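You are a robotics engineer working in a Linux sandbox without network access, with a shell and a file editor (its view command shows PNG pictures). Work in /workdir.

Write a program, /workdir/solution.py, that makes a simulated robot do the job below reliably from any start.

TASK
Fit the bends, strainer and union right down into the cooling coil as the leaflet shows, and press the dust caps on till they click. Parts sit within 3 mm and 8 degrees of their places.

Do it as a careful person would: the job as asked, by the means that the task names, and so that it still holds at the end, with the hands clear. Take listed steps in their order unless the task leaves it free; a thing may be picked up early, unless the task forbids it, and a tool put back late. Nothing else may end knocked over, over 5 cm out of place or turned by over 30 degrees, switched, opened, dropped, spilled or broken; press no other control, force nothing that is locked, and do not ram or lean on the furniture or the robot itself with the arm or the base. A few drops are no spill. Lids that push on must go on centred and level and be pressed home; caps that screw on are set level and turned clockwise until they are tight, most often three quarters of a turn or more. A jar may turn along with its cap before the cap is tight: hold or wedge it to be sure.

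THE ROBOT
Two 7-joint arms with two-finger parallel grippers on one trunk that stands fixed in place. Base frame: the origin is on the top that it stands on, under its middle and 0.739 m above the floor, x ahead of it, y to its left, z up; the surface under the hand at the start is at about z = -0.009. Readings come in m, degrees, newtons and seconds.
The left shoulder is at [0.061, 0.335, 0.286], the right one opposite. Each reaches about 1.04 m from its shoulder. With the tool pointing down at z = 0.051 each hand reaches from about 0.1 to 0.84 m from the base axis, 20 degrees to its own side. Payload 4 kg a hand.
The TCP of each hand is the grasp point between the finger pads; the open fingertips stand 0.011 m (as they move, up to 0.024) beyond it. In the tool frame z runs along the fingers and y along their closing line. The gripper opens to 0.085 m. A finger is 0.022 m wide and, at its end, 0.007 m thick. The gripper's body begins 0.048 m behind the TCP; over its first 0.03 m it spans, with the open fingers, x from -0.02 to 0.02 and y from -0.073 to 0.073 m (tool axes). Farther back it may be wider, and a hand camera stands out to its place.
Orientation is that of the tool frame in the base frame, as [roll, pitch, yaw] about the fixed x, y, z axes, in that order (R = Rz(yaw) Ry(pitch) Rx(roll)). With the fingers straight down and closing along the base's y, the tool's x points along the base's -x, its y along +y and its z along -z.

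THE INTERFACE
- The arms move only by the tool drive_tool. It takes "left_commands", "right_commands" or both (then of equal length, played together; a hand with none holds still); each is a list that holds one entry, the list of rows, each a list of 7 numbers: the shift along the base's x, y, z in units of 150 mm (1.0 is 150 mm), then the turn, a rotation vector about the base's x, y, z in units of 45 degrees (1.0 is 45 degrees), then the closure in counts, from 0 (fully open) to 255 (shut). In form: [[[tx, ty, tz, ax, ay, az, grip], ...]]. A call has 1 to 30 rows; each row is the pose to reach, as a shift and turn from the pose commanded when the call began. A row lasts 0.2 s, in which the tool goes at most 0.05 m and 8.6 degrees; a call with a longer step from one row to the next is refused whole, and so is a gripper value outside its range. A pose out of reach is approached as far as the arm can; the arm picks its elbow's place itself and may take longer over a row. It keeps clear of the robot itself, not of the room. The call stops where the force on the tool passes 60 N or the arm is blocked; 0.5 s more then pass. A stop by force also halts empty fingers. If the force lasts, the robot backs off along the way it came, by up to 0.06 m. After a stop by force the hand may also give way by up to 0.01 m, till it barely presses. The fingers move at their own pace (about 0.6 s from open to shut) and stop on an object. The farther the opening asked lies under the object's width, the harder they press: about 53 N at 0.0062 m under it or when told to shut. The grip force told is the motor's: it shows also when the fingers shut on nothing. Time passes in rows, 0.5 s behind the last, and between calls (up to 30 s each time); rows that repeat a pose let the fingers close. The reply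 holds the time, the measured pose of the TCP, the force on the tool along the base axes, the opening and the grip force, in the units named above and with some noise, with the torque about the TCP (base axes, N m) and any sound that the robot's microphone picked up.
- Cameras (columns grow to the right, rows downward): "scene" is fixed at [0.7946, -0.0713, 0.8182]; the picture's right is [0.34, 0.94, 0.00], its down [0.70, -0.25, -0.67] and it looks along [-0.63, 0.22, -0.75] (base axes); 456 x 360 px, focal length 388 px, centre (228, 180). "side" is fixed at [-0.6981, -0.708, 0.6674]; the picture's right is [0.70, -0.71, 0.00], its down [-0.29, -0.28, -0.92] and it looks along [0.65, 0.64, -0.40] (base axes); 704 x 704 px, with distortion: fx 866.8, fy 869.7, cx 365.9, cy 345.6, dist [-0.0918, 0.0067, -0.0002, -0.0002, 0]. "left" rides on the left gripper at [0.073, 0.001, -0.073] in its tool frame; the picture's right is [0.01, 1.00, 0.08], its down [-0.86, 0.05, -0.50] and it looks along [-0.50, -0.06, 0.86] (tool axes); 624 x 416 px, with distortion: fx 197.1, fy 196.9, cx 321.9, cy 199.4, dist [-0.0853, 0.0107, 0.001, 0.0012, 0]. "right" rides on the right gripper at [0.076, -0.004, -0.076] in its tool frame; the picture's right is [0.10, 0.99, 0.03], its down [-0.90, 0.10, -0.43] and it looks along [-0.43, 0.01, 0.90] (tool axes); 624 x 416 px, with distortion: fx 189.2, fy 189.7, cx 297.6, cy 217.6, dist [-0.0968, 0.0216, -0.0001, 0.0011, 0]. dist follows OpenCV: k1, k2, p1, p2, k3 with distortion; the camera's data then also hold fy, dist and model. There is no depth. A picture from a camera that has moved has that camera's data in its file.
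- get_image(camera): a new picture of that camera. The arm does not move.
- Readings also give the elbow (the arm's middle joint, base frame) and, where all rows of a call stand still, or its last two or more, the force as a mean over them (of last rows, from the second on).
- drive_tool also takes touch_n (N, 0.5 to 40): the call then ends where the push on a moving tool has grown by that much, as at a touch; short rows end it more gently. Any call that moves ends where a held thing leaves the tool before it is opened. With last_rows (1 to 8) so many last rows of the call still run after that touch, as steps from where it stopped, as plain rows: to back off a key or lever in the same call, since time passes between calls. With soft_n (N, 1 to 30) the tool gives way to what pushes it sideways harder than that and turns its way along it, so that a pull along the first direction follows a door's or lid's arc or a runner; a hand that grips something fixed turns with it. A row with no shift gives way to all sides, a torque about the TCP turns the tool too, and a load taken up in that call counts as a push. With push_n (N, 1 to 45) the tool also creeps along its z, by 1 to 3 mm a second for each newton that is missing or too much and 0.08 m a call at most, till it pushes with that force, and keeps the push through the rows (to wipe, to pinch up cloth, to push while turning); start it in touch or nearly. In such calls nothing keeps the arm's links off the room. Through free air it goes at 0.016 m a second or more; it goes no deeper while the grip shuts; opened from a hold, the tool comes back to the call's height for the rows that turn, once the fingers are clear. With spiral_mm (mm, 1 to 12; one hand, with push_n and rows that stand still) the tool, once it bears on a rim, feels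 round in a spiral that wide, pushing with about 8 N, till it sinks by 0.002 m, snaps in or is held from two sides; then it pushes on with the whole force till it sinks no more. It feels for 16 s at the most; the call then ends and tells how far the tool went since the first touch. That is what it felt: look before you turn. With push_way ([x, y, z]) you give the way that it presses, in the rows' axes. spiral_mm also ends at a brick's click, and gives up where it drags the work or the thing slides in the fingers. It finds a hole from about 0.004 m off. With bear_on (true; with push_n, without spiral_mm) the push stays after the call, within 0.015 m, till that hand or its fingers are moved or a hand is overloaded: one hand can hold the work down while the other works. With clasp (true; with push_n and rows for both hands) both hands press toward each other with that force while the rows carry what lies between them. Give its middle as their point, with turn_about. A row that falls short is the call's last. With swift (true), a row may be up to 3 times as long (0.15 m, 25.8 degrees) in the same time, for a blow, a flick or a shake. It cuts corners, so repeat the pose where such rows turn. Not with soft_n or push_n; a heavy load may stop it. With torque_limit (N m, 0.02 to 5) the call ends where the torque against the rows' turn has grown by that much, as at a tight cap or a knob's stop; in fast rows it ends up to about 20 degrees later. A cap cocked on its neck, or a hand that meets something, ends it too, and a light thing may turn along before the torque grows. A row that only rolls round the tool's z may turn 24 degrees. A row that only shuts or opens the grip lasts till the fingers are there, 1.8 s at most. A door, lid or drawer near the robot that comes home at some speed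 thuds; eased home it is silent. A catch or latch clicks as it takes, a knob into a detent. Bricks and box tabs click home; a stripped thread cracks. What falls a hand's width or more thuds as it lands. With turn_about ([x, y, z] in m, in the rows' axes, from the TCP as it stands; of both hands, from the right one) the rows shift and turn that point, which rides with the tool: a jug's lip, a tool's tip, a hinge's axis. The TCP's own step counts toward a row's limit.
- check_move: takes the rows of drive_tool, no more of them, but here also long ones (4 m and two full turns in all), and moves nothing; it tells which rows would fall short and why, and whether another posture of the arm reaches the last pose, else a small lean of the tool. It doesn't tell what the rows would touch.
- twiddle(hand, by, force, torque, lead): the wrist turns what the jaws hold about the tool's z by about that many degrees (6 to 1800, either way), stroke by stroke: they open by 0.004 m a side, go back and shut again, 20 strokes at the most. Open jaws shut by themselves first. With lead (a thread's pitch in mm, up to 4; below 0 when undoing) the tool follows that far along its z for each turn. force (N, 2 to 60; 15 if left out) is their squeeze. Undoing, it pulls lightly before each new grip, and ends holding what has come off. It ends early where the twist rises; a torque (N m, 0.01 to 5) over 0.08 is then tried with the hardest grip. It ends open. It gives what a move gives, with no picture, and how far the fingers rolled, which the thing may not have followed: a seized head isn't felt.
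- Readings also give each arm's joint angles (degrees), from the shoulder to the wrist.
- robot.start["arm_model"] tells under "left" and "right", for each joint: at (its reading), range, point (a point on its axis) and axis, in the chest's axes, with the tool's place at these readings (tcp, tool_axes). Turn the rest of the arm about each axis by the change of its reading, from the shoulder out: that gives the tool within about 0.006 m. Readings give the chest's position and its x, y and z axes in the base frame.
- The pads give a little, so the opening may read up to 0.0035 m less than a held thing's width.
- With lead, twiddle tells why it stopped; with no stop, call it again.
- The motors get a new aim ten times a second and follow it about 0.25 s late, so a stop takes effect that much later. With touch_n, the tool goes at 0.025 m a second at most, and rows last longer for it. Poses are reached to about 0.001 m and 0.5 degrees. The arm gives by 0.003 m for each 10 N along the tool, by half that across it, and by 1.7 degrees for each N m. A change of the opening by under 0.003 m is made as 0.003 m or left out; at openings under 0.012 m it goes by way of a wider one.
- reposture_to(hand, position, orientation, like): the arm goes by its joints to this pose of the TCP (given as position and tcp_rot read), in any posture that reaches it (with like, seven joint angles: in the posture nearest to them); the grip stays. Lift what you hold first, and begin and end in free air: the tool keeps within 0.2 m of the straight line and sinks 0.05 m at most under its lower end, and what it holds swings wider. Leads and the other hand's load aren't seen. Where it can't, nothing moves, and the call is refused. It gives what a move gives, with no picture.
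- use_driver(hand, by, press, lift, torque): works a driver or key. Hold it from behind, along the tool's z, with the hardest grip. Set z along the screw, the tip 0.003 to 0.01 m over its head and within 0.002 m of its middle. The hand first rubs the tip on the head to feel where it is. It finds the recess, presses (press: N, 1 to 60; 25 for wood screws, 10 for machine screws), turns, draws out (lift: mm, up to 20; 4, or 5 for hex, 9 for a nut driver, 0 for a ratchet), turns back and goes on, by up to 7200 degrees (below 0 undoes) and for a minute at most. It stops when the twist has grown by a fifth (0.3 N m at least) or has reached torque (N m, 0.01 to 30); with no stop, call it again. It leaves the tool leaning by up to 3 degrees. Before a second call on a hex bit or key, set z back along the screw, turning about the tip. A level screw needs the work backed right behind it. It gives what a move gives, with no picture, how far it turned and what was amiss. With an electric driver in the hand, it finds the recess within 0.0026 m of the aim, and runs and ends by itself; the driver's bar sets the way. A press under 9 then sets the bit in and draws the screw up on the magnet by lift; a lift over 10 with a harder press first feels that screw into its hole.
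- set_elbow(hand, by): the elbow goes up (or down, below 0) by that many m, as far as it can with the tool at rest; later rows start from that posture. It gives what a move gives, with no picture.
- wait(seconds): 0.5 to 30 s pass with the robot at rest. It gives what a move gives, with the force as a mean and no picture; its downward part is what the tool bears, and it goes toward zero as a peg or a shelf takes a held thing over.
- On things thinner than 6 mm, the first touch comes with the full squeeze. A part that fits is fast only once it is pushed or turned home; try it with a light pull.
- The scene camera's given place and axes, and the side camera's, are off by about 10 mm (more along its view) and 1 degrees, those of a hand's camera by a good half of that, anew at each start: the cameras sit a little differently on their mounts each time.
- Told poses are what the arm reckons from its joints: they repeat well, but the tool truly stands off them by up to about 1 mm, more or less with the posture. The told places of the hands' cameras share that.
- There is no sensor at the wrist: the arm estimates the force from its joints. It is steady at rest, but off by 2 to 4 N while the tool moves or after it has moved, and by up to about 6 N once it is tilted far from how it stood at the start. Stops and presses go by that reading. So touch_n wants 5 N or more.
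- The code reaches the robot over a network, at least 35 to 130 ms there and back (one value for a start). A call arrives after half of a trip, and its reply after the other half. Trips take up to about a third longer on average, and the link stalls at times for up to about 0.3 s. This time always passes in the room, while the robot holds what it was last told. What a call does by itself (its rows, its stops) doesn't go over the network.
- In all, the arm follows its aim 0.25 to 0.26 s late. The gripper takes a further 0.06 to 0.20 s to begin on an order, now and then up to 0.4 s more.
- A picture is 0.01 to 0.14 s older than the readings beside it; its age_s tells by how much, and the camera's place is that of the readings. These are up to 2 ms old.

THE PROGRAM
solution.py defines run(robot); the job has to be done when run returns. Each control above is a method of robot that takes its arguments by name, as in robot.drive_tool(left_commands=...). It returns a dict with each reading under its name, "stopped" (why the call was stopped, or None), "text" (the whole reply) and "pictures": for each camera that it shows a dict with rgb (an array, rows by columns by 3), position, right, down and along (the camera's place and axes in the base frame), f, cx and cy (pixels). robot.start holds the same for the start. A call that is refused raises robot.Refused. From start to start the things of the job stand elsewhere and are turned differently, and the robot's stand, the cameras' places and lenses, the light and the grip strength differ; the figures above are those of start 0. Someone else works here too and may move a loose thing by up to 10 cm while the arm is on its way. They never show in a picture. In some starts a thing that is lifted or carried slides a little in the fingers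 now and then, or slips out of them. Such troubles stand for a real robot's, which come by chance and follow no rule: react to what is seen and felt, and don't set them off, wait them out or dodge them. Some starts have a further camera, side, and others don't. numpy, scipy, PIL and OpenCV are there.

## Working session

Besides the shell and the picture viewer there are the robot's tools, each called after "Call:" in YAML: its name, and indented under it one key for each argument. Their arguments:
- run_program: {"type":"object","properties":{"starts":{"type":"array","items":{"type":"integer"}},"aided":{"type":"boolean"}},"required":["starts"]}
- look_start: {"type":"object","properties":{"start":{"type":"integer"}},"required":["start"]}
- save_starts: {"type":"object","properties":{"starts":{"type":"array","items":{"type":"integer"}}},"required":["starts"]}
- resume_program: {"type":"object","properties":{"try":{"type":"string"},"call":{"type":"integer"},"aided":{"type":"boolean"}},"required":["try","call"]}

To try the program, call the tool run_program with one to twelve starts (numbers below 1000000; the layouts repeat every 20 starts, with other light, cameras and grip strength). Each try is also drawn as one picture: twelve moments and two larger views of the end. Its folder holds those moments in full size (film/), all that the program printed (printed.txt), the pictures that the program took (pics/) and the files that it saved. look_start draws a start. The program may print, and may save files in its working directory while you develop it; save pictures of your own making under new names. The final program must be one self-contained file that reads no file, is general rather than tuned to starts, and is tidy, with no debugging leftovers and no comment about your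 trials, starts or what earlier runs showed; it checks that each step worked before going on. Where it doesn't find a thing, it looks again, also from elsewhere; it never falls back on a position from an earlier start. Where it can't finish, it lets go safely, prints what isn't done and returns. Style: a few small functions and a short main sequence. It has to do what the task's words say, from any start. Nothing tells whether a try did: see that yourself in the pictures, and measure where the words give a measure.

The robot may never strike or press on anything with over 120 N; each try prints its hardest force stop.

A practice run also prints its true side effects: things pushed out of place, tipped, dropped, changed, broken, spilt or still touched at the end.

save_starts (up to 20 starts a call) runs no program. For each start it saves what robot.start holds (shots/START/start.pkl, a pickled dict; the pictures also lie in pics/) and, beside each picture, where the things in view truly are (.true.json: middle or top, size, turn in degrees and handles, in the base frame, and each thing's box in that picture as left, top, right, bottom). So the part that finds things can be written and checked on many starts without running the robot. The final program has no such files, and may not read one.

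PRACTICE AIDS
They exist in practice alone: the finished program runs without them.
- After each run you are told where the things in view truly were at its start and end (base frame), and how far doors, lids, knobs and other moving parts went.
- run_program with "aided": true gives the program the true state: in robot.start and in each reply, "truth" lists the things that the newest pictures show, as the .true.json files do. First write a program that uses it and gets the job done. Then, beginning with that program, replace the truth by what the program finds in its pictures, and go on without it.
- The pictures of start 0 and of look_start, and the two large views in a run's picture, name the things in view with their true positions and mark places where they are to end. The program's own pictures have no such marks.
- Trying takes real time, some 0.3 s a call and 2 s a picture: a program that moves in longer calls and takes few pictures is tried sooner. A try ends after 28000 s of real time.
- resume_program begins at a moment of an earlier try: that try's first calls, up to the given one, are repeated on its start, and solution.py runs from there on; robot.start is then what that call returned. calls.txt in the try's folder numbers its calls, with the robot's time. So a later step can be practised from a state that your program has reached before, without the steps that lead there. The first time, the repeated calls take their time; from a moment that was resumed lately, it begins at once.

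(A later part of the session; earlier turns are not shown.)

```bash
cd /workdir && cat src/a_base.py src/b_model.py src/c_vision.py
```

```text
"""Pipe up the cooling coil as its leaflet shows: seven bends, union, strainer, two dust caps."""
from contextlib import suppress
from copy import copy
from dataclasses import dataclass, field
from itertools import chain, product

import cv2
import numpy as np
from scipy import ndimage
from scipy.optimize import least_squares, milp
from scipy.sparse.csgraph import connected_components
from scipy.spatial import cKDTree
from scipy.spatial.distance import cdist
from scipy.spatial.transform import Rotation

MM = 0.001
X, Y, Z = np.eye(3)


class Setback(Exception):
    """A step did not work out."""


# ---------------------------------------------------------------- poses (4 x 4 matrices)

def rot(axes, degrees):
    return Rotation.from_euler(axes, degrees, degrees=True).as_matrix()


def turned(vector):
    return Rotation.from_rotvec(vector, degrees=True).as_matrix()


def turn_of(matrix):
    return Rotation.from_matrix(matrix[:3, :3]).as_rotvec(degrees=True)


def pose(place=(0, 0, 0), axes=np.eye(3)):
    out = np.eye(4)
    out[:3, :3], out[:3, 3] = axes, place
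    return out


def inverse(frame):
    return pose(-frame[:3, :3].T @ frame[:3, 3], frame[:3, :3].T)


def carry(frame, points):
    return np.asarray(points) @ frame[:3, :3].T + frame[:3, 3]


def shifted(frame, by):
    return pose(frame[:3, 3] + by, frame[:3, :3])


def length(vector):
    return np.linalg.norm(vector, axis=-1)


def unit(vector):
    return vector / (length(vector)[..., None] + 1e-12)


def angle(a, b):
    return np.degrees(np.arccos(np.clip(unit(a) @ unit(b), -1, 1)))


def wrap(degrees):
    return (degrees + 180) % 360 - 180


def grid(*axes):
    return np.stack(np.meshgrid(*axes, indexing="ij"), -1)


def line(start, goal, step=0.04):
    """Poses on the straight way from one pose to another."""
    shift, turn = goal[:3, 3] - start[:3, 3], turn_of(goal @ inverse(start))
    count = int(max(length(shift) / step, length(turn) / 8)) + 1
    return [pose(start[:3, 3] + shift * share, turned(turn * share) @ start[:3, :3])
            for share in np.arange(1, count + 1) / count]


# ---------------------------------------------------------------- the work
# Sizes are nominal; the true scale is measured. The bench frame lies on the board under the
# coil's middle, x away from the coil's front. A part's frame lies at its lower end.

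PITCH, RIM, SOCKET_DEPTH, CAP_DEPTH = 31.75 * MM, 100 * MM, 9.5 * MM, 9.5 * MM
SOCKETS = np.array([[(row - 0.5) * PITCH * np.sqrt(0.75), (3.75 - k - row / 2) * PITCH, RIM]
                    for row in (0, 1) for k in range(8)])
NEAR, FAR = SOCKETS[:8], SOCKETS[8:]
CIRCLE = np.array([rot("z", a) @ X for a in range(0, 360, 15)])
BOARD = [("table", (-900, -1200, -60), (900, 1200, -12)),       # surface, two corners (mm)
         ("board", (-112, -337, -12), (172, 337, 0)),
         ("wood", (-115, -340, -12), (175, 340, -0.3)),         # the board's edge
         ("wood", (-80, 180, -1), (110, 325, 8)),               # the bends' rack
         ("wood", (-6, -318, 0), (46, -182, 14))]               # the fittings' holder
COIL = [("steel", (-50, -143, 0), (50, 143, 28)),
        ("steel", (-31, -143, 0), (31, 143, 89)),
        ("other", (-51, -44, 20), (0, 44, 68))]                 # its label
METAL, RED, BLUE, YELLOW, GLINT = range(5)                      # tints: weights of log R, G, B
TINTS = np.float32([(1.6, -1.6, 0), (1, -1.6, 0.6), (-1, 0, 1), (0, 1.2, -1.2), (0, 0, 1.6)])
DOWN = rot("y", 180)
LEANS = sorted(range(-135, 136, 15), key=abs)


@dataclass
class Grip:
    """Where the pads may take a part: their middle, gap and overlap (mm), the tool's axes, and
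    how far they may lean and shift from there."""
    centre: tuple
    width: float
    overlap: float
    axes: np.ndarray = field(default_factory=lambda: DOWN)
    cost: float = 0
    leans: list = field(default_factory=lambda: LEANS)
    play: float = 7.5
    skew: float = 0         # the pads turn the part by this much as they shut


@dataclass(eq=False)
class Kind:
    name: str
    rings: np.ndarray       # its skin, as rings of points along its middle line
    grips: list
    hue: float = 35         # degrees from the metal tint toward the yellow one
    tint: int = METAL
    symmetry: int = 15      # it looks the same after this turn about its z

    @property
    def height(self):
        return self.rings[..., 2].max()

    def twins(self):
        return [pose(axes=rot("z", a)) for a in range(0, 360, self.symmetry)]


def lathed(*profile):
    return np.array([CIRCLE * width / 2 + Z * height for height, width in profile]) * MM


def arched():
    leg = lathed((0, 10), (3, 12.4), (9, 12.7), (14.5, 12.7)) + Y * PITCH / 2
    arch = [(CIRCLE * 6.35 * MM + Y * PITCH / 2) @ rot("x", a).T + Z * 17.5 * MM
            for a in range(0, 181, 18)]
    return np.concatenate([leg, arch, leg[::-1] * (1, -1, 1)])


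def end_to_end(height):
    return Grip((0, 0, height / 2), height, 4.5, rot("x", 90) @ DOWN, 10, [0, 180])


BEND = Kind("bend", arched(), symmetry=180, grips=[
    Grip((0, 0, 33.4), 12.7, 9, rot("z", 90) @ DOWN),
    *(Grip((0, 14 * side, 25), 12.7, 6, rot("z", 90) @ DOWN, 8) for side in (1, -1)),
    *(Grip((0, 0, 33.4), 12.7, 9, rot("z", 90) @ DOWN, 8, skew=skew) for skew in (35, -35)),
    Grip((0, 0, 18.5), 44.4, 7, cost=6), Grip((0, 0, 20), 44.4, 6, cost=9),
    *(Grip((0, 8 * side, 19.9), 39.8, 4.5, rot("zy", (90 * roll, 90)), 10)
      for side, roll in product((1, -1), repeat=2)),
    *(Grip((0, 15.9, 7), 12.7, 4.5, rot("z", turn) @ DOWN, 9, LEANS[9:], 0)
      for turn in np.add.outer((0, 180), (0, 20, -20)).flat)])
STRAINER = Kind("strainer", lathed((0, 10), (3, 12.4), (15, 12.4), (20, 19), (31, 19), (42, 19),
                                   (48, 9.5), (60, 9.5)),
                [Grip((0, 0, 36), 19, 7), Grip((0, 0, 23), 19, 7, cost=6), end_to_end(60)])
UNION = Kind("union", lathed((0, 10), (3, 12.4), (15, 12.4), (23, 12.4), (23.1, 22.5), (30, 22.5),
                             (38, 22.5), (38.1, 16), (47, 16), (51, 10)),
             [Grip((0, 0, 32), 20.5, 6), Grip((0, 0, 9), 12.4, 6, DOWN, 8, LEANS[11:], 0),
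              end_to_end(51)], 64)
RED_CAP = Kind("red cap", lathed((0, 16.3), (7, 16.3), (14.5, 16.3), (16, 14)),
               [Grip((0, 0, 9), 16.3, 6), Grip((0, 0, 4), 16.3, 3, cost=8), end_to_end(16)], -4, RED)
BLUE_CAP = Kind("blue cap", lathed((0, 22.8), (7, 22.8), (14.5, 22.8), (16, 20.5)),
                [Grip((0, 0, 9), 22.8, 6), Grip((0, 0, 4), 22.8, 3, cost=8), end_to_end(16)], -145, BLUE)


@dataclass(eq=False)
class Step:
    """One part of the leaflet and its seat in the bench frame."""
    name: str
    kind: Kind
    seat: np.ndarray
    fitting: "Step" = None      # what a cap goes on


def bend_step(name, a, b):
    across = unit(a - b)
    return Step(name, BEND, pose((a + b) / 2 - Z * SOCKET_DEPTH,
                                 np.column_stack([np.cross(across, Z), across, Z])))


def cap_step(cap, fitting):
    return Step(cap.name, cap, shifted(fitting.seat, Z * (fitting.kind.height - CAP_DEPTH)), fitting)


OUTLET = Step("union", UNION, pose(FAR[0] - Z * SOCKET_DEPTH))
INLET = Step("strainer", STRAINER, pose(NEAR[0] - Z * SOCKET_DEPTH))
STEPS = [*(bend_step(f"back bend {k // 2 + 1}", FAR[k], FAR[k + 1]) for k in (1, 3, 5)),
         bend_step("cross bend", NEAR[7], FAR[7]),
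         *(bend_step(f"front bend {k // 2 + 1}", NEAR[k], NEAR[k + 1]) for k in (1, 3, 5)),
         OUTLET, INLET, cap_step(RED_CAP, INLET), cap_step(BLUE_CAP, OUTLET)]


@dataclass(eq=False)
class Part:
    kind: Kind
    frame: np.ndarray
    scale: float
    area: float = 0         # how much of it the pictures bear out, in mm2 and as a share
    share: float = 0

    def at(self, frame):
        return Part(self.kind, frame, self.scale)

    def moved(self, shift, turn=np.eye(3)):
        """The part shifted, and turned about its middle."""
        return self.at(pose(self.middle() + shift, turn) @ shifted(self.frame, -self.middle()))

    def skin(self):
        return carry(self.frame, self.kind.rings * self.scale)

    def middle(self):
        return carry(self.frame, Z * self.kind.height * self.scale / 2)

    def sunk(self, blocks):
        """Which of its rings are down in the holes of a rack."""
        return np.any([box_gap(frame, corners, self.skin().mean(1)) < 0
                       for surface, frame, corners in blocks if surface == "wood"], 0)

    def needs_close_look(self):
        return self.kind.tint != METAL or self.share < 0.3 or angle(self.frame[:3, 2], Z) > 1

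    def balls(self):
        skin = self.skin()
        return np.c_[skin.mean(1), length(skin[:, 0] - skin.mean(1))]


@dataclass
class Bench:
    """What is known of the work: the coil, its board, the parts and the things around."""
    frame: np.ndarray
    scale: float
    basket: tuple = (0.345, 0.08)       # y and z of its near rim
    leaflet: tuple = (0.18, 0, 0)       # x, y and turn of its lower edge
    loose: list = field(default_factory=list)
    placed: list = field(default_factory=list)      # the steps whose part is in its place
    home: list = field(default_factory=list)        # and those where it is felt to be right down
    first_frame: np.ndarray = None      # the coil stands loose and may leave this place

    @property
    def board(self):
        return self.frame if self.first_frame is None else self.first_frame

    def point(self, nominal):
        return carry(self.frame, np.asarray(nominal) * self.scale)

    def seated(self, step):
        frame = pose(self.point(step.seat[:3, 3]), self.frame[:3, :3] @ step.seat[:3, :3])
        return Part(step.kind, frame, self.scale)

    def fitted(self, but=None):
        return [self.seated(step) for step in self.placed if step is not but]

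    def others(self, part):
        return [other for other in self.loose if other is not part] + self.fitted()

    def wanted(self):
        return [step.kind for step in STEPS if step not in self.placed]

    def to_do(self):
        return [step for step in STEPS if step not in self.home]

    def cups(self):
        return np.c_[self.point(SOCKETS - Z * 7 * MM), np.full(len(SOCKETS), 9 * MM * self.scale)]

    def sheet(self, x, y, turn):
        """The frame of the leaflet's face: z runs up the sheet."""
        return self.board @ pose((x, y, -0.012 * self.scale), rot("yz", (30, turn)))

    def blocks(self):
        """All that stands on the table, as boxes: surface, frame and two corners."""
        wall, rim = self.basket
        work = [(surface, frame, np.array(corners) * MM * self.scale)
                for frame, blocks in ((self.board, BOARD), (self.frame, COIL)) for surface, *corners in blocks]
        plates = [("other", pose(SHOULDER * (1, side, 0)), np.array([(-0.05, -0.05, -0.02), (0.05, 0.05, 0)]))
                  for side in (1, -1)]
        return work + plates + [
            ("other", self.board, np.array([(-0.125, wall, -0.02), (0.21, wall + 0.25, rim)])),
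            ("other", self.board, np.array([(-0.11, wall + 0.03, 0), (0.2, wall + 0.24, 0.14)])),
            ("other", self.sheet(*self.leaflet), np.array([(0, -0.21, 0), (0.1, 0.21, 0.305)]))]


def box_gap(frame, corners, points):
    """Signed distance of points from a box."""
    out = abs(carry(inverse(frame), points) - corners.mean(0)) - (corners[1] - corners[0]) / 2
    return length(np.maximum(out, 0)) + np.minimum(out.max(-1), 0)


# ---------------------------------------------------------------- the robot's shape

SHOULDER, UPPER_ARM, FOREARM, HAND = np.array([0.06, 0.33, 0.2857]), 0.4208, 0.3143, 0.3094
WIDE_OPEN = 0.0852


def posture(side, tool, leeway=3):
    """Elbow-up joint angles for a tool pose (side: 1 left, -1 right); None if out of reach."""
    x, y, z = tool[:3, 3] - HAND * tool[:3, 2] - SHOULDER * (1, side, 1)
    out, heading = np.hypot(x, y), np.degrees(np.arctan2(y, x))
    cosine = (out ** 2 + z ** 2 - UPPER_ARM ** 2 - FOREARM ** 2) / (2 * UPPER_ARM * FOREARM)
    if out < 0.1 - leeway * MM or not -0.78 - leeway / 100 < cosine < 0.975 + leeway / 400:
        return None
    elbow = np.arccos(cosine)
    lift = np.arctan2(out, z) - np.arctan2(FOREARM * np.sin(elbow), UPPER_ARM + FOREARM * cosine)
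    lift, elbow = np.degrees([lift, elbow])
    wrist = rot("yz", (lift + elbow, heading)).T @ tool[:3, :3]
    twist, bend, roll = np.degrees([np.arctan2(wrist[1, 2], wrist[0, 2]),
                                    np.arccos(min(wrist[2, 2], 1)),
                                    np.arctan2(wrist[2, 1], -wrist[2, 0])])
    roll = wrap(roll - 180)
    if (np.abs([heading, twist, bend - 60, roll]) > np.add((150, 150, 52, 163), leeway)).any():
        return None
    return np.array([-side * heading, lift, 0, elbow, side * twist, bend, side * roll])


def skeleton(side, joints):
    """Shoulder, elbow, wrist and tool pose at these joint angles."""
    q = joints * (-side, 1, side, 1, side, 1, side)
    upper = rot("ZY", q[:2])
    fore = upper @ rot("ZY", q[2:4])
    axes = fore @ rot("ZYZ", q[4:] + (0, 0, 180))
    places = np.cumsum([SHOULDER * (1, side, 1), upper[:, 2] * UPPER_ARM, fore[:, 2] * FOREARM,
                        axes[:, 2] * HAND], axis=0)
    return *places[:3], pose(places[3], axes)


def rod(a, b, radius, count=8):
    return np.c_[np.linspace(a, b, count), np.full(count, radius)]


def fingertip(width):
    """How far the fingertips stand beyond the TCP."""
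    return -0.0325 + np.sqrt(0.05715 ** 2 - (width / 2 - 0.0049) ** 2)


def hand_balls(width):
    """The hand as balls (x, y, z, radius) in the tool frame."""
    y, z = width / 2 / MM, fingertip(width) / MM
    half = [*((x, y + 3.5, z - back, 3.5) for x in (-7.5, 0, 7.5) for back in (3.5, 10, 17, 24, 31)),
            *((x, y + out, z, 0) for x in (-11, 11) for out in (0, 7)),
            *((x, *ball) for x in (-6, 6) for ball in [
                (y + 7, z - 22, 6), (y + 9, z - 33, 8), (y + 8, z - 54, 16), (y + 20, z - 52, 15),
                (40 + 0.4 * y, -45, 18), (45 + 0.25 * y, -70, 18), (20, -62, 18)]),
            (60, 25, -150, 27)]
    body = [(-43, 0, -95, 20), *((0, 0, -back, 47) for back in range(118, 320, 38))]
    return np.vstack([half, np.multiply(half, (1, -1, 1, 1)), body]) * MM


def balls_at(frame, balls):
    return np.c_[carry(frame, balls[:, :3]), balls[:, 3]]


STAND = np.vstack([rod((0, 0, 0.02), (0, 0, 0.08), 0.06, 2), rod((-0.05, 0, 0.11), (0.05, 0, 0.11), 0.045, 3),
                   rod((0, 0, 0.1), (-0.1, 0, 0.6), 0.025, 16),
                   *(rod(SHOULDER * (1, side, 0), SHOULDER * (1, side, 1), 0.054, 12)
                     for side in (1, -1))])

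# ---------------------------------------------------------------- pictures

def sample(image, pixels, outside=np.nan):
    return ndimage.map_coordinates(image, [pixels[..., 1], pixels[..., 0]], np.float32, 1, cval=outside)


class View:
    """A picture of a hand's camera. The mount is that camera's true offset (mm and degrees)."""

    def __init__(self, picture, offset, mount, robot_balls):
        self.picture, self.mount, self.robot_balls = picture, mount, robot_balls
        self.size = picture["rgb"].shape[:2]
        axes = np.column_stack([picture[key] for key in ("right", "down", "along")])
        self.told = pose(picture["position"] + offset, turned(turn_of(axes)))

    @property
    def rgb(self):
        return cv2.GaussianBlur(self.picture["rgb"].astype(np.float32), (0, 0), 0.6)

    def frame(self, mount=None):
        mount = self.mount if mount is None else mount
        return self.told @ pose(mount[:3] * MM, turned(mount[3:]))

    def distance(self, points):
        return length(points - self.frame()[:3, 3])

    def lens(self):
        p = self.picture
        return np.array([[p["f"], 0, p["cx"] - 0.5], [0, p.get("fy", p["f"]), p["cy"] - 0.5],
                         [0, 0, 1]]), np.array(p.get("dist", [0] * 5), float)

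    def pixels(self, points, mount=None):
        matrix, (k1, k2, p1, p2, k3) = self.lens()
        local = carry(inverse(self.frame(mount)), points)
        x, y = (local[..., k] / np.maximum(local[..., 2], MM) for k in (0, 1))
        r = np.minimum(x * x + y * y, 6)
        gain = 1 + r * (k1 + r * (k2 + r * k3))
        bent = np.stack([x * gain + 2 * p1 * x * y + p2 * (r + 2 * x * x),
                         y * gain + 2 * p2 * x * y + p1 * (r + 2 * y * y)], -1)
        return bent * matrix.diagonal()[:2] + matrix[:2, 2]

    def pixel_size(self, point):
        local = carry(inverse(self.frame()), point)
        return np.sqrt(abs(local[2]) ** 3 / length(local)) / self.picture["f"]

    def shows(self, point):
        pixel, local = self.pixels(point), carry(inverse(self.frame()), point)
        return (length(local) < SIGHT and angle(local, Z) < 55
                and (0 < pixel).all() and (pixel < self.size[::-1]).all())

    def behind(self, points, balls):
        """Which of these points the balls hide."""
        eye = self.frame()[:3, 3]
        centres = balls[:, :3] - eye
        grazing = np.sqrt(np.maximum(length(centres) ** 2 - (balls[:, 3] + 1.5 * MM) ** 2, 0))
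        return (unit(points - eye) @ centres.T > grazing).any(-1)

    def cast(self, points, blocks):
        """How far off the block is that is seen toward each point, and which one it is."""
        eye, hits = self.frame()[:3, 3], []
        rays = unit(points - eye).astype(np.float32)
        for _, frame, corners in blocks:
            ways = np.moveaxis(rays @ frame[:3, :3].astype(np.float32), -1, 0) + 1e-9
            walls = (corners - carry(inverse(frame), eye)).T.tolist()
            crossings = np.array([(low / way, high / way) for (low, high), way in zip(walls, ways)])
            enter, leave = crossings.min(1).max(0), crossings.max(1).min(0)
            hits.append(np.where((0 < enter) & (enter < leave), enter, np.inf))
        return np.min(hits, 0), np.argmin(hits, 0)

    def sight_points(self):
        """For each pixel a point on its ray."""
        pixels = grid(*(np.arange(n, dtype=float) for n in self.size))[..., ::-1]
        flat = cv2.undistortPointsIter(pixels.reshape(-1, 1, 2), *self.lens(), None, None,
                                       (cv2.TERM_CRITERIA_COUNT, 15, 0)).reshape(pixels.shape)
        return carry(self.frame(), np.dstack([flat, np.ones(flat.shape[:2])]))


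# ---------------------------------------------------------------- finding the coil

def spot_coil(views, height=RIM, scales=np.arange(0.84, 1.15, 0.02)):
    """A rough estimate of the bench, from the pattern of the coil's sixteen copper sockets."""
    cell = 2 * MM
    plane = grid(np.arange(0.08, 0.52, cell), np.arange(-0.4, 0.44, cell), [height])[:, :, 0]
    image = sum(sample(np.log(view.rgb + 20) @ (-1, 0, 1), view.pixels(plane), 0) for view in views)
    image -= cv2.GaussianBlur(image, (0, 0), 6)
    window = grid(np.arange(-40, 41), np.arange(-72, 73)) * cell
    best, bench = 0.45, None
    for turn, scale in product(np.arange(-21, 22, 1.5), scales):
        pattern = cKDTree((SOCKETS * scale @ rot("z", turn).T)[:, :2])
        gap = pattern.query(window, distance_upper_bound=0.016)[0]
        template = ((gap < 0.016) - 3.2 * (gap < 0.009)).astype(np.float32)
        _, score, _, (j, i) = cv2.minMaxLoc(cv2.matchTemplate(image, template, cv2.TM_CCOEFF_NORMED))
        if score > best:
            best = score
            bench = Bench(pose(plane[i + 40, j + 72] - Z * RIM * scale, rot("z", turn)), scale)
    return bench


def socket_outline(view, bench, socket):
    """Points round an empty socket as the view should show it: in space, as pixels, normals."""
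    skin = bench.point(socket + lathed((0, 16), (-11, 13)).reshape(-1, 3))
    pixels = view.pixels(skin)
    hull = cv2.convexHull(pixels.astype(np.float32), returnPoints=False)[:, 0]
    ring = pixels[hull]
    along = unit(np.roll(ring, -1, 0) - ring) + unit(ring - np.roll(ring, 1, 0))
    return skin[hull], ring, unit(along[:, ::-1] * (1, -1))


def edge_shift(image, ring, normals, shift):
    """The shift that lays an outline on the edge of a dark thing; nan where there is none."""
    for reach in (4, 2):
        steps = np.arange(-reach, reach + 0.1, 0.25)
        inner, outer = (sample(image, (ring + shift)[:, None] + normals[:, None] * (steps + s)[:, None])
                        for s in (-0.75, 0.75))
        rise = np.nan_to_num(outer - inner)
        offsets, clear = steps[rise.argmax(1)], rise.max(1) > 0.12
        if clear.mean() < 0.7 or np.isnan(outer).any():
            return np.full(2, np.nan)
        terms, weights = np.c_[normals, np.ones(len(ring))], clear * 1.0
        for _ in range(4):
            fit = np.linalg.lstsq(terms * weights[:, None], offsets * weights, rcond=None)[0]
            weights = clear / np.hypot(1, (terms @ fit - offsets) / 0.4)
        shift = shift + fit[:2]
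    return shift


def find_sockets(view, bench, search, covers):
    """The pixels of the empty sockets' mouths; nan for those that are covered or not seen."""
    image = np.log(view.rgb[..., 2] + 60)
    outlines = {k: socket_outline(view, bench, socket) for k, socket in enumerate(SOCKETS)}
    outlines = {k: outline for k, (skin, *outline) in outlines.items()
                if view.behind(skin, np.vstack([view.robot_balls, *covers])).mean() < 0.15}
    found = np.full((len(SOCKETS), 2), np.nan)
    if outlines:
        ring, normals = (np.vstack(column)[::3] for column in zip(*outlines.values()))
        shifts = grid(*[np.arange(-search, search + 1, 2.0)] * 2).reshape(-1, 1, 2)
        rise = sample(image, ring + shifts + 2.5 * normals) - sample(image, ring + shifts - 2.5 * normals)
        shift = shifts[np.nansum(np.clip(rise, -0.5, 0.5), 1).argmax(), 0]
        for k, outline in outlines.items():
            found[k] = view.pixels(bench.point(SOCKETS[k])) + edge_shift(image, *outline, shift)
    return found


def fit_coil(views, bench, slack, searches, covers=()):
    """Fit the coil's place and the camera's mount to the sockets seen; tells whether they agree.

    The slack is how far each may be off: the rims' x, y, z (mm), turn, scale (%) and the mount.
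    """
    mount, slack = views[0].mount, np.array(slack, float)
    start = np.r_[bench.point(Z * RIM) / MM, turn_of(bench.frame)[2], bench.scale * 100, mount]

    def adopt(change):
        values = start + change * slack
        bench.scale, mount[:] = values[4] / 100, values[5:]
        bench.frame = pose(values[:3] * MM - Z * RIM * bench.scale, rot("z", values[3]))

    def errors(change):
        adopt(change)
        misses = np.array([view.pixels(bench.point(SOCKETS)) for view in views]) - found
        return np.r_[change / 2, misses[~np.isnan(misses)]]

    change = np.zeros(len(slack))
    for search in searches:
        found = np.array([find_sockets(view, bench, search, covers) for view in views])
        change = least_squares(errors, change, loss="soft_l1", f_scale=0.5).x
        misses = errors(change)[len(slack):]
    agreed = len(misses) >= 2 * len(views) and np.median(abs(misses)) < 1
    adopt(change * agreed)
    return agreed



# ---------------------------------------------------------------- finding what stands around

def brightest_edge(views, inner, outer):
    """Of several outlines, the one whose inner points outshine its outer ones most."""
    total = 0
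    for view in views:
        image = np.log(view.rgb.mean(-1) + 8)
        rise = sample(image, view.pixels(inner)) - sample(image, view.pixels(outer))
        total += np.nansum(np.clip(rise, -0.3, 0.3), -1)
    return np.argmax(total)


def find_neighbours(views, bench):
    """Measure the basket's near rim and the leaflet's side edges."""
    rims = grid(np.arange(0.33, 0.41, 1.5 * MM), np.arange(0.07, 0.09, 2 * MM), np.linspace(-0.06, 0.14, 15))
    rims = rims.reshape(-1, 15, 3)[..., [2, 0, 1]]
    best = brightest_edge(views, carry(bench.frame, rims + Y * MM), carry(bench.frame, rims - Y * 3 * MM))
    bench.basket = tuple(rims[best, 0, 1:])
    places = list(product(np.arange(0.16, 0.23, 3 * MM), np.arange(-0.13, 0.13, 3 * MM), range(-6, 7)))
    sheets = [bench.sheet(*place) for place in places]
    sides = (grid([0], (-y, y), np.linspace(0.02, 0.16, 6)).reshape(-1, 3) for y in (0.207, 0.213))
    bench.leaflet = places[brightest_edge(views, *([carry(sheet, side) for sheet in sheets] for side in sides))]
```

```bash
cd /workdir && cat src/c_vision2.py
```

```text
# ---------------------------------------------------------------- finding the parts

VOXEL, SIGHT, FAINT = 3.5 * MM, 0.5, 0.15
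FREE, FLAT = (10, 10, 10, 20, 20, 20), (10, 10, 0, 0, 0, 20)    # slack of a fit, mm and degrees


def draw(image, rings):
    for pair in zip(rings, rings[1:]):
        cv2.fillConvexPoly(image, cv2.convexHull(np.vstack(pair)), 1)


class Cutout:
    """A view with a mark for each pixel and tint: from 100 (a part) to -100 (the bench); 0 if covered."""

    def __init__(self, view, bench):
        self.view, self.blocks = view, bench.blocks()
        points = view.sight_points()
        depth, hit = view.cast(points, self.blocks)
        covers = np.vstack([view.robot_balls, bench.cups()])
        self.surfaces = np.array([surface for surface, _, _ in self.blocks])
        shown = (depth < SIGHT + 0.1) & (self.surfaces != "other")[hit]
        shown &= ~np.array([view.behind(row, covers) for row in points])
        tints = np.log(view.rgb + 8) @ TINTS.T
        usual = self.usual(tints[shown], hit[shown])
        self.table, excess = usual[0], tints - cv2.dilate(usual[hit], np.ones((3, 3)))
        excess[..., METAL] = length(excess[..., [METAL, YELLOW]].clip(0))
        marks = np.clip(1.5 * (excess / np.maximum(0.35 * cv2.dilate(excess, np.ones((5, 5))), 0.2) - 1), -1, 1)
        marks, glints = marks[..., [METAL, RED, BLUE]].copy(), marks[..., [GLINT]]
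        glints = np.minimum(glints, cv2.dilate(marks, np.ones((9, 9))))
        marks = cv2.morphologyEx(np.maximum(marks, glints), cv2.MORPH_CLOSE, np.ones((3, 3)))
        self.marks = (100 * marks).astype(np.int8) * shown[..., None]
        self.depth = (np.minimum(depth, SIGHT) / MM + 0.5).astype(np.int16) * shown

    def usual(self, tints, hit):
        """The tints that each block has in this view."""
        surfaces = self.surfaces
        usual = np.tile(np.median(tints, 0), (len(surfaces), 1))
        for surface in ("table", "board", "wood", "steel"):
            own = (surfaces == surface)[hit]
            if own.sum() > 300:
                usual[(surfaces == surface) | (surface == "table")] = np.percentile(tints[own], 70, 0)
        usual[:, METAL] = np.maximum(usual[:, METAL], usual[surfaces == "board", METAL])
        usual[:, RED:GLINT] = np.maximum(usual[:, RED:GLINT], usual[surfaces == "table", RED:GLINT])
        return usual

    def without(self, parts):
        """The same with these parts covered."""
        covered, other = np.zeros(self.depth.shape, np.uint8), copy(self)
        for part in parts:
            if angle(carry(inverse(self.view.frame()), part.middle()), Z) < 70:
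                draw(covered, np.rint(self.view.pixels(part.skin())).astype(np.int32))
        shown = cv2.dilate(covered, np.ones((5, 5))) == 0
        other.marks, other.depth = self.marks * shown[..., None], self.depth * shown
        return other

    def read(self, points):
        """The marks at these points; 0 for those that are hidden."""
        column, row = np.rint(np.clip(self.view.pixels(points), -1, self.view.size[::-1])).astype(int).T + 1
        shown = self.view.distance(points) / MM < np.pad(self.depth, 1)[row, column] + 1
        return np.pad(self.marks, ((1, 1), (1, 1), (0, 0)))[row, column] * shown[:, None]

    def shape(self, part):
        """A part's visible skin, drawn large: the drawing, the skin, its cells, a cell's pixel."""
        skin, sunk = part.skin(), part.sunk(self.blocks)
        skin = skin if sunk.mean() > 0.6 else skin[~sunk]
        pixels = self.view.pixels(skin)
        cell = np.ptp(pixels, axis=(0, 1)).max() / 150
        origin = pixels.min((0, 1)) - 8 * cell
        cells = np.rint((pixels - origin) / cell).astype(np.int32)
        drawing = np.zeros((167, 167), np.float32)
        draw(drawing, cells)
        return drawing, skin.reshape(-1, 3), cells.reshape(-1, 2), (origin, cell)

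    def support(self, part):
        """Sums over a part's visible area (mm2): of its marks, of 1, and of two tints."""
        drawing, _, _, (origin, cell) = self.shape(part)
        pixels = origin + np.argwhere(drawing[::4, ::4])[:, ::-1] * 4 * cell
        pixels = pixels[sample(self.depth, pixels, 0) > self.view.distance(part.middle()) / MM - 20]
        marks = sample(self.marks[..., part.kind.tint], pixels, 0) / 100
        column, row = np.rint(pixels[marks > 0.9]).astype(int).T
        tints = (np.log(self.view.picture["rgb"][row, column] + 8.0) @ TINTS.T - self.table).sum(0)
        cell_area = (4 * cell * self.view.pixel_size(part.middle()) / MM) ** 2
        return np.r_[marks.sum(), len(marks), tints[[YELLOW, METAL]]] * cell_area

    def edges(self, part, reach):
        """For each point on a part's outline: the edge's offset (pixels), its clearness, and how
        the outline moves as the part shifts (per mm) and turns (per degree)."""
        drawing, skin, cells, _ = self.shape(part)
        column, row = cells.T
        rim = np.flatnonzero(cv2.erode(drawing, np.ones((3, 3)))[row, column] == 0)
        rim = rim[np.unique(cells[rim] // 6, axis=0, return_index=True)[1]]
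        slope = np.dstack(np.gradient(cv2.GaussianBlur(drawing, (0, 0), 2.5))[::-1])
        points, normals = skin[rim], -unit(slope[row[rim], column[rim]])
        pixels, steps = self.view.pixels(points), np.arange(-reach - 1.5, reach + 1.6, 0.25)
        across = pixels[:, None] + normals[:, None] * steps[:, None]
        sums = np.cumsum(sample(self.marks[..., part.kind.tint], across, 0), 1)
        fall = (2 * sums[:, 6:-6] - sums[:, :-12] - sums[:, 12:]) / 1200
        best = (fall * (1 - 0.3 * (steps[6:-6] / reach) ** 2)).argmax(1)
        shown = sample(self.depth, across, 0).min(1) > self.view.distance(points) / MM - 15
        shift = ((self.view.pixels(points[:, None] + np.eye(3) * MM) - pixels[:, None]) * normals[:, None]).sum(-1)
        turn = np.radians(np.cross(points - part.middle(), shift)) / MM
        return np.c_[steps[6:-6][best] + 0.125, np.clip(2.5 * fall.max(1) - 0.4, 0, 1), shift, turn][shown]


def coloured(cutouts, points):
    """The points that have a part's colour in nearly all views that show them."""
    votes = np.zeros((len(points), 2), np.int8)
    for cutout in cutouts:
        marks = cutout.read(points).max(1)
        votes += np.c_[marks > 0, marks < -50]
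        likely = votes[:, 1] < 2 + votes[:, 0] // 4
        points, votes = points[likely], votes[likely]
    return points[votes[:, 0] >= 3 + 3 * votes[:, 1]]


def coloured_space(cutouts, bench):
    """The coloured points over the bench and on the coil."""
    layers = []
    for height in np.arange(-0.009, 0.135, VOXEL):
        x, y = (86, 149) if height < 0.07 else (17, 48)
        layer = grid(np.arange(-x, x) * VOXEL, np.arange(-y, y) * VOXEL, [height])
        layers.append(coloured(cutouts, carry(bench.frame, layer.reshape(-1, 3))))
    points = np.vstack(layers)
    for surface, frame, corners in bench.blocks():
        points = points[box_gap(frame, corners, points) > (4 * MM if surface == "other" else MM)]
    return points


def clumps(points):
    pairs = cKDTree(points).sparse_distance_matrix(cKDTree(points), 1.5 * VOXEL)
    labels = connected_components(pairs)[1]
    return [points[labels == k] for k, size in enumerate(np.bincount(labels)) if 20 < size < 2500]


def all_edges(cutouts, part, reach):
    return np.vstack([np.zeros((0, 8)), *(cutout.edges(part, reach) for cutout in cutouts)])


def fit_part(cutouts, part, slack, reaches=(5, 3, 2, 2)):
    """Move a part within the slack onto its edges."""
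    slack = np.r_[slack, 0.3]
    for reach in reaches:
        rows = all_edges(cutouts, part, reach)
        offsets, weights = rows[:, 0], rows[:, 1]
        terms = np.c_[rows[:, 2:], np.ones(len(rows))] * slack
        for _ in range(5):
            change = np.linalg.solve(terms.T * weights @ terms + 3 * np.eye(7), terms.T * weights @ offsets)
            weights = rows[:, 1] / (1 + ((terms @ change - offsets) * 3 / reach) ** 2)
        change *= slack
        part = part.moved(change[:3] * MM, turned(change[3:6]))
    return part


def support(cutouts, part):
    """How well the views bear a part out: as an area (mm2) and as a share of its own, up to 1."""
    marked, area, *tints = np.sum([np.full(4, 1e-6), *(cutout.support(part) for cutout in cutouts)], 0)
    marked *= np.exp(-(wrap(np.degrees(np.arctan2(*tints)) - part.kind.hue) / 50) ** 2)
    marked *= np.mean(np.r_[0, all_edges(cutouts, part, 1.5)[:, 1]])
    return marked / max(len(cutouts), 1), marked / (area + 1)


def showing(cutouts, point):
    """The nearest of the views that show a point."""
    near = [cutout for cutout in cutouts if cutout.view.shows(point)]
    return sorted(near, key=lambda cutout: cutout.view.distance(point))[:9]


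def absent(cutouts, part, others):
    """Whether the views show mostly bench where a part should be."""
    sums = [cutout.without(others).support(part) for cutout in showing(cutouts, part.middle())]
    marked, area, *_ = np.sum([np.zeros(4), *sums], 0)
    note('absent?', part.kind.name, round(marked / (area + 1), 2), round(area)) #DBG
    return area > 50 and marked < -0.1 * area


def levelled(part):
    """The part turned the least way so that it stands or lies flat."""
    axes = part.frame[:3, :3]
    flat = axes[:, 0] if part.kind is BEND else unit(np.cross(axes[:, 2], np.cross(Z, axes[:, 2])))
    up = max((axes[:, 2], -axes[:, 2], flat, -flat), key=lambda axis: axis[2])
    return part.moved(0, turned(unit(np.cross(up, Z)) * angle(up, Z)))


def grounded(part, bench):
    """The part set down on what is under it; an upright one may stand in a rack's holes."""
    drops = []
    for margin, holes in product((-3 * MM, 3 * MM), {False, angle(part.frame[:3, 2], Z) < 35}):
        lifts = []
        for surface, frame, (low, high) in bench.blocks()[:len(BOARD + COIL)]:
            skin = carry(inverse(frame), part.skin())
            over = (abs(skin.mean(1) - (low + high) / 2) < (high - low) / 2 + margin)[:, :2].all(1)
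            if not (holes and surface == "wood"):
                lifts += list(high[2] - skin[over, :, 2].min(1))
        drops.append(max(lifts))
    return part.moved(Z * min(drops, key=lambda drop: abs(drop + 2 * MM)))


def locate(cutouts, bench, guess):
    """Fit a part to the views, flat unless they clearly show it aslant."""
    free = fit_part(cutouts, guess, FREE)
    level = fit_part(cutouts, levelled(free), (10, 10, 10, 0, 0, 20), (3,))
    fits = [fit_part(cutouts, grounded(part, bench), FLAT, (3, 2)) for part in (level, free)]
    fits += [free] * int(free.middle()[2] > bench.point(Z * RIM)[2])
    for part, trust in zip(fits, (1, 0.88, 0.88)):
        part.area, part.share = trust * np.array(support(cutouts, part))
    return max(fits, key=lambda part: part.area)


def groove_lead(view, cap):
    """How much clearer a lying cap's groove is near its supposed top than near its mouth."""
    rings = carry(cap.frame, (cap.kind.rings[0] + grid([0], [0], np.arange(2, 14.1, 0.5) * MM).reshape(-1, 1, 3))
                  * cap.scale)
    outward = unit(rings[0] - rings[0].mean(0))
    facing = np.argsort(outward @ (view.frame()[:3, 3] - cap.middle()))[-6:]
    shades = np.log(sample(view.rgb.mean(-1), view.pixels(rings[:, facing]), 0) + 8).mean(1)
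    dips = (shades[:-6] + shades[6:]) / 2 - shades[3:-3]
    return dips[-6:].max() - dips[:6].max()


def top_shades(cutouts, cap):
    """How uneven a standing cap's upper end looks, and how much darker its middle is than its rim."""
    disc = np.multiply.outer((0.15, 0.4, 0.65, 0.82), cap.kind.rings[0])
    top, looks = carry(cap.frame, (disc + Z * cap.kind.height) * cap.scale), []
    for view in (cutout.view for cutout in cutouts if cutout.read(top[2]).any(1).mean() > 0.9):
        shades = np.log(sample(view.rgb.mean(-1), view.pixels(top + 1.2 * MM * CIRCLE[:, None, None]), 0) + 8)
        looks.append((shades[:, :3].std((1, 2)).min(), np.median(shades[:, 3]) - shades[:, 0].mean()))
    return np.median(looks or [(0, 0)], 0)


def locate_cap(cutouts, bench, cap):
    """A cap's outline hardly tells how it lies; its even top, its hollow and its groove do."""
    best, *lying = (locate(cutouts, bench, cap.moved(0, rot("yz", attitude) @ cap.frame[:3, :3].T))
                    for attitude in ((0, 0), (90, 0), (90, 45), (90, 90), (90, 135)))
    uneven, hollow = top_shades(cutouts, best)
    note('top', round(uneven, 3), round(hollow, 3), [(round(angle(p.frame[:3, 2], Z)), round(p.area), round(float(sum(groove_lead(cutout.view, p) for cutout in cutouts)), 2)) for p in [best, *lying]]) #DBG
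    reverse = hollow > 0.05
    if best.frame[2, 2] < 0.7 or uneven > 0.052 and not reverse:
        best = max(lying, key=lambda fit: fit.area)
        reverse = sum(groove_lead(cutout.view, best) for cutout in cutouts) < 0
    if reverse:
        best.frame = best.moved(0, turned(180 * best.frame[:3, 0])).frame
    return best


def outside(points, balls):
    return (cdist(points, balls[:, :3]) - balls[:, 3]).min(1)


def attitudes(kind, scale, clump):
    """A few poses in which a part of this kind would fill a clump of points."""
    clump, options = clump[::len(clump) // 120 + 1], []
    for turn, tilt, spin in product(range(0, 360, 30), (0, 30, 60, 90, 120), range(0, kind.symmetry, 30)):
        part = Part(kind, pose(axes=rot("ZYZ", (turn, tilt, spin))), scale)
        balls = part.balls()
        shift = clump.mean(0) - np.average(balls[:, :3], 0, balls[:, 3] ** 2)
        for _ in range(3):
            gaps = cdist(clump - shift, balls[:, :3]) - balls[:, 3]
            shift += 2 * np.mean(unit(clump - shift - balls[gaps.argmin(1), :3]) * gaps.min(1).clip(0)[:, None], 0)
        misfit = gaps.min(1).clip(0).mean() + 0.2 * (gaps.min(0) + balls[:, 3]).mean()
        options.append((misfit - 0.5 * MM * (tilt == 0), part.moved(shift)))
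    chosen = []
    for _, part in sorted(options, key=lambda option: option[0]):
        if len(chosen) < 3 and all(angle(part.frame[:3, 2], other.frame[:3, 2]) > 50 for other in chosen):
            chosen.append(part)
    return chosen


def best_set(options, points, wanted):
    """The wanted parts that together explain most without sharing any point."""
    rows = np.vstack([np.transpose([outside(points, part.balls()) < -MM for part in options]),
                      [[(part.kind is kind) / wanted.count(kind) for part in options] for kind in wanted]])
    chosen = milp([-part.area for part in options], integrality=1, bounds=(0, 1),
                  constraints=(np.unique(rows, axis=0), 0, 1.01)).x
    return [part for part, taken in zip(options, chosen) if taken > 0.5]


def find_parts(cutouts, bench):
    """The loose parts that these views show."""
    cutouts = [cutout.without(bench.fitted()) for cutout in cutouts]
    wanted = bench.wanted()
    points = rest = coloured_space(cutouts, bench)
    options, found = [], []
    for _ in range(3):
        for clump, kind in product(clumps(rest), dict.fromkeys(wanted)):
            near = showing(cutouts, clump.mean(0))
            if len(near) > 2 and np.mean([cutout.read(clump)[:, kind.tint] > 0 for cutout in near]) > 0.1:
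                options += [locate(near, bench, guess) for guess in attitudes(kind, bench.scale, clump)]
        global OPTIONS; OPTIONS = options #DBG
        options = [part for part in options if part.share > FAINT]
        before, found = found, best_set(options, points, wanted) if options else []
        if len(found) in (len(wanted), len(before)):
            break
        rest = points[outside(points, np.vstack([part.balls() for part in found])) > 1.5 * VOXEL]
    for part in found: part.rivals = sorted([(round(float(p.area / part.area), 2), p.kind.name) for p in options if length(p.middle() - part.middle()) < .02 and (p.kind is not part.kind or angle(p.frame[:3,2], part.frame[:3,2]) > 30)])[::-1][:2] #DBG
    return found
```

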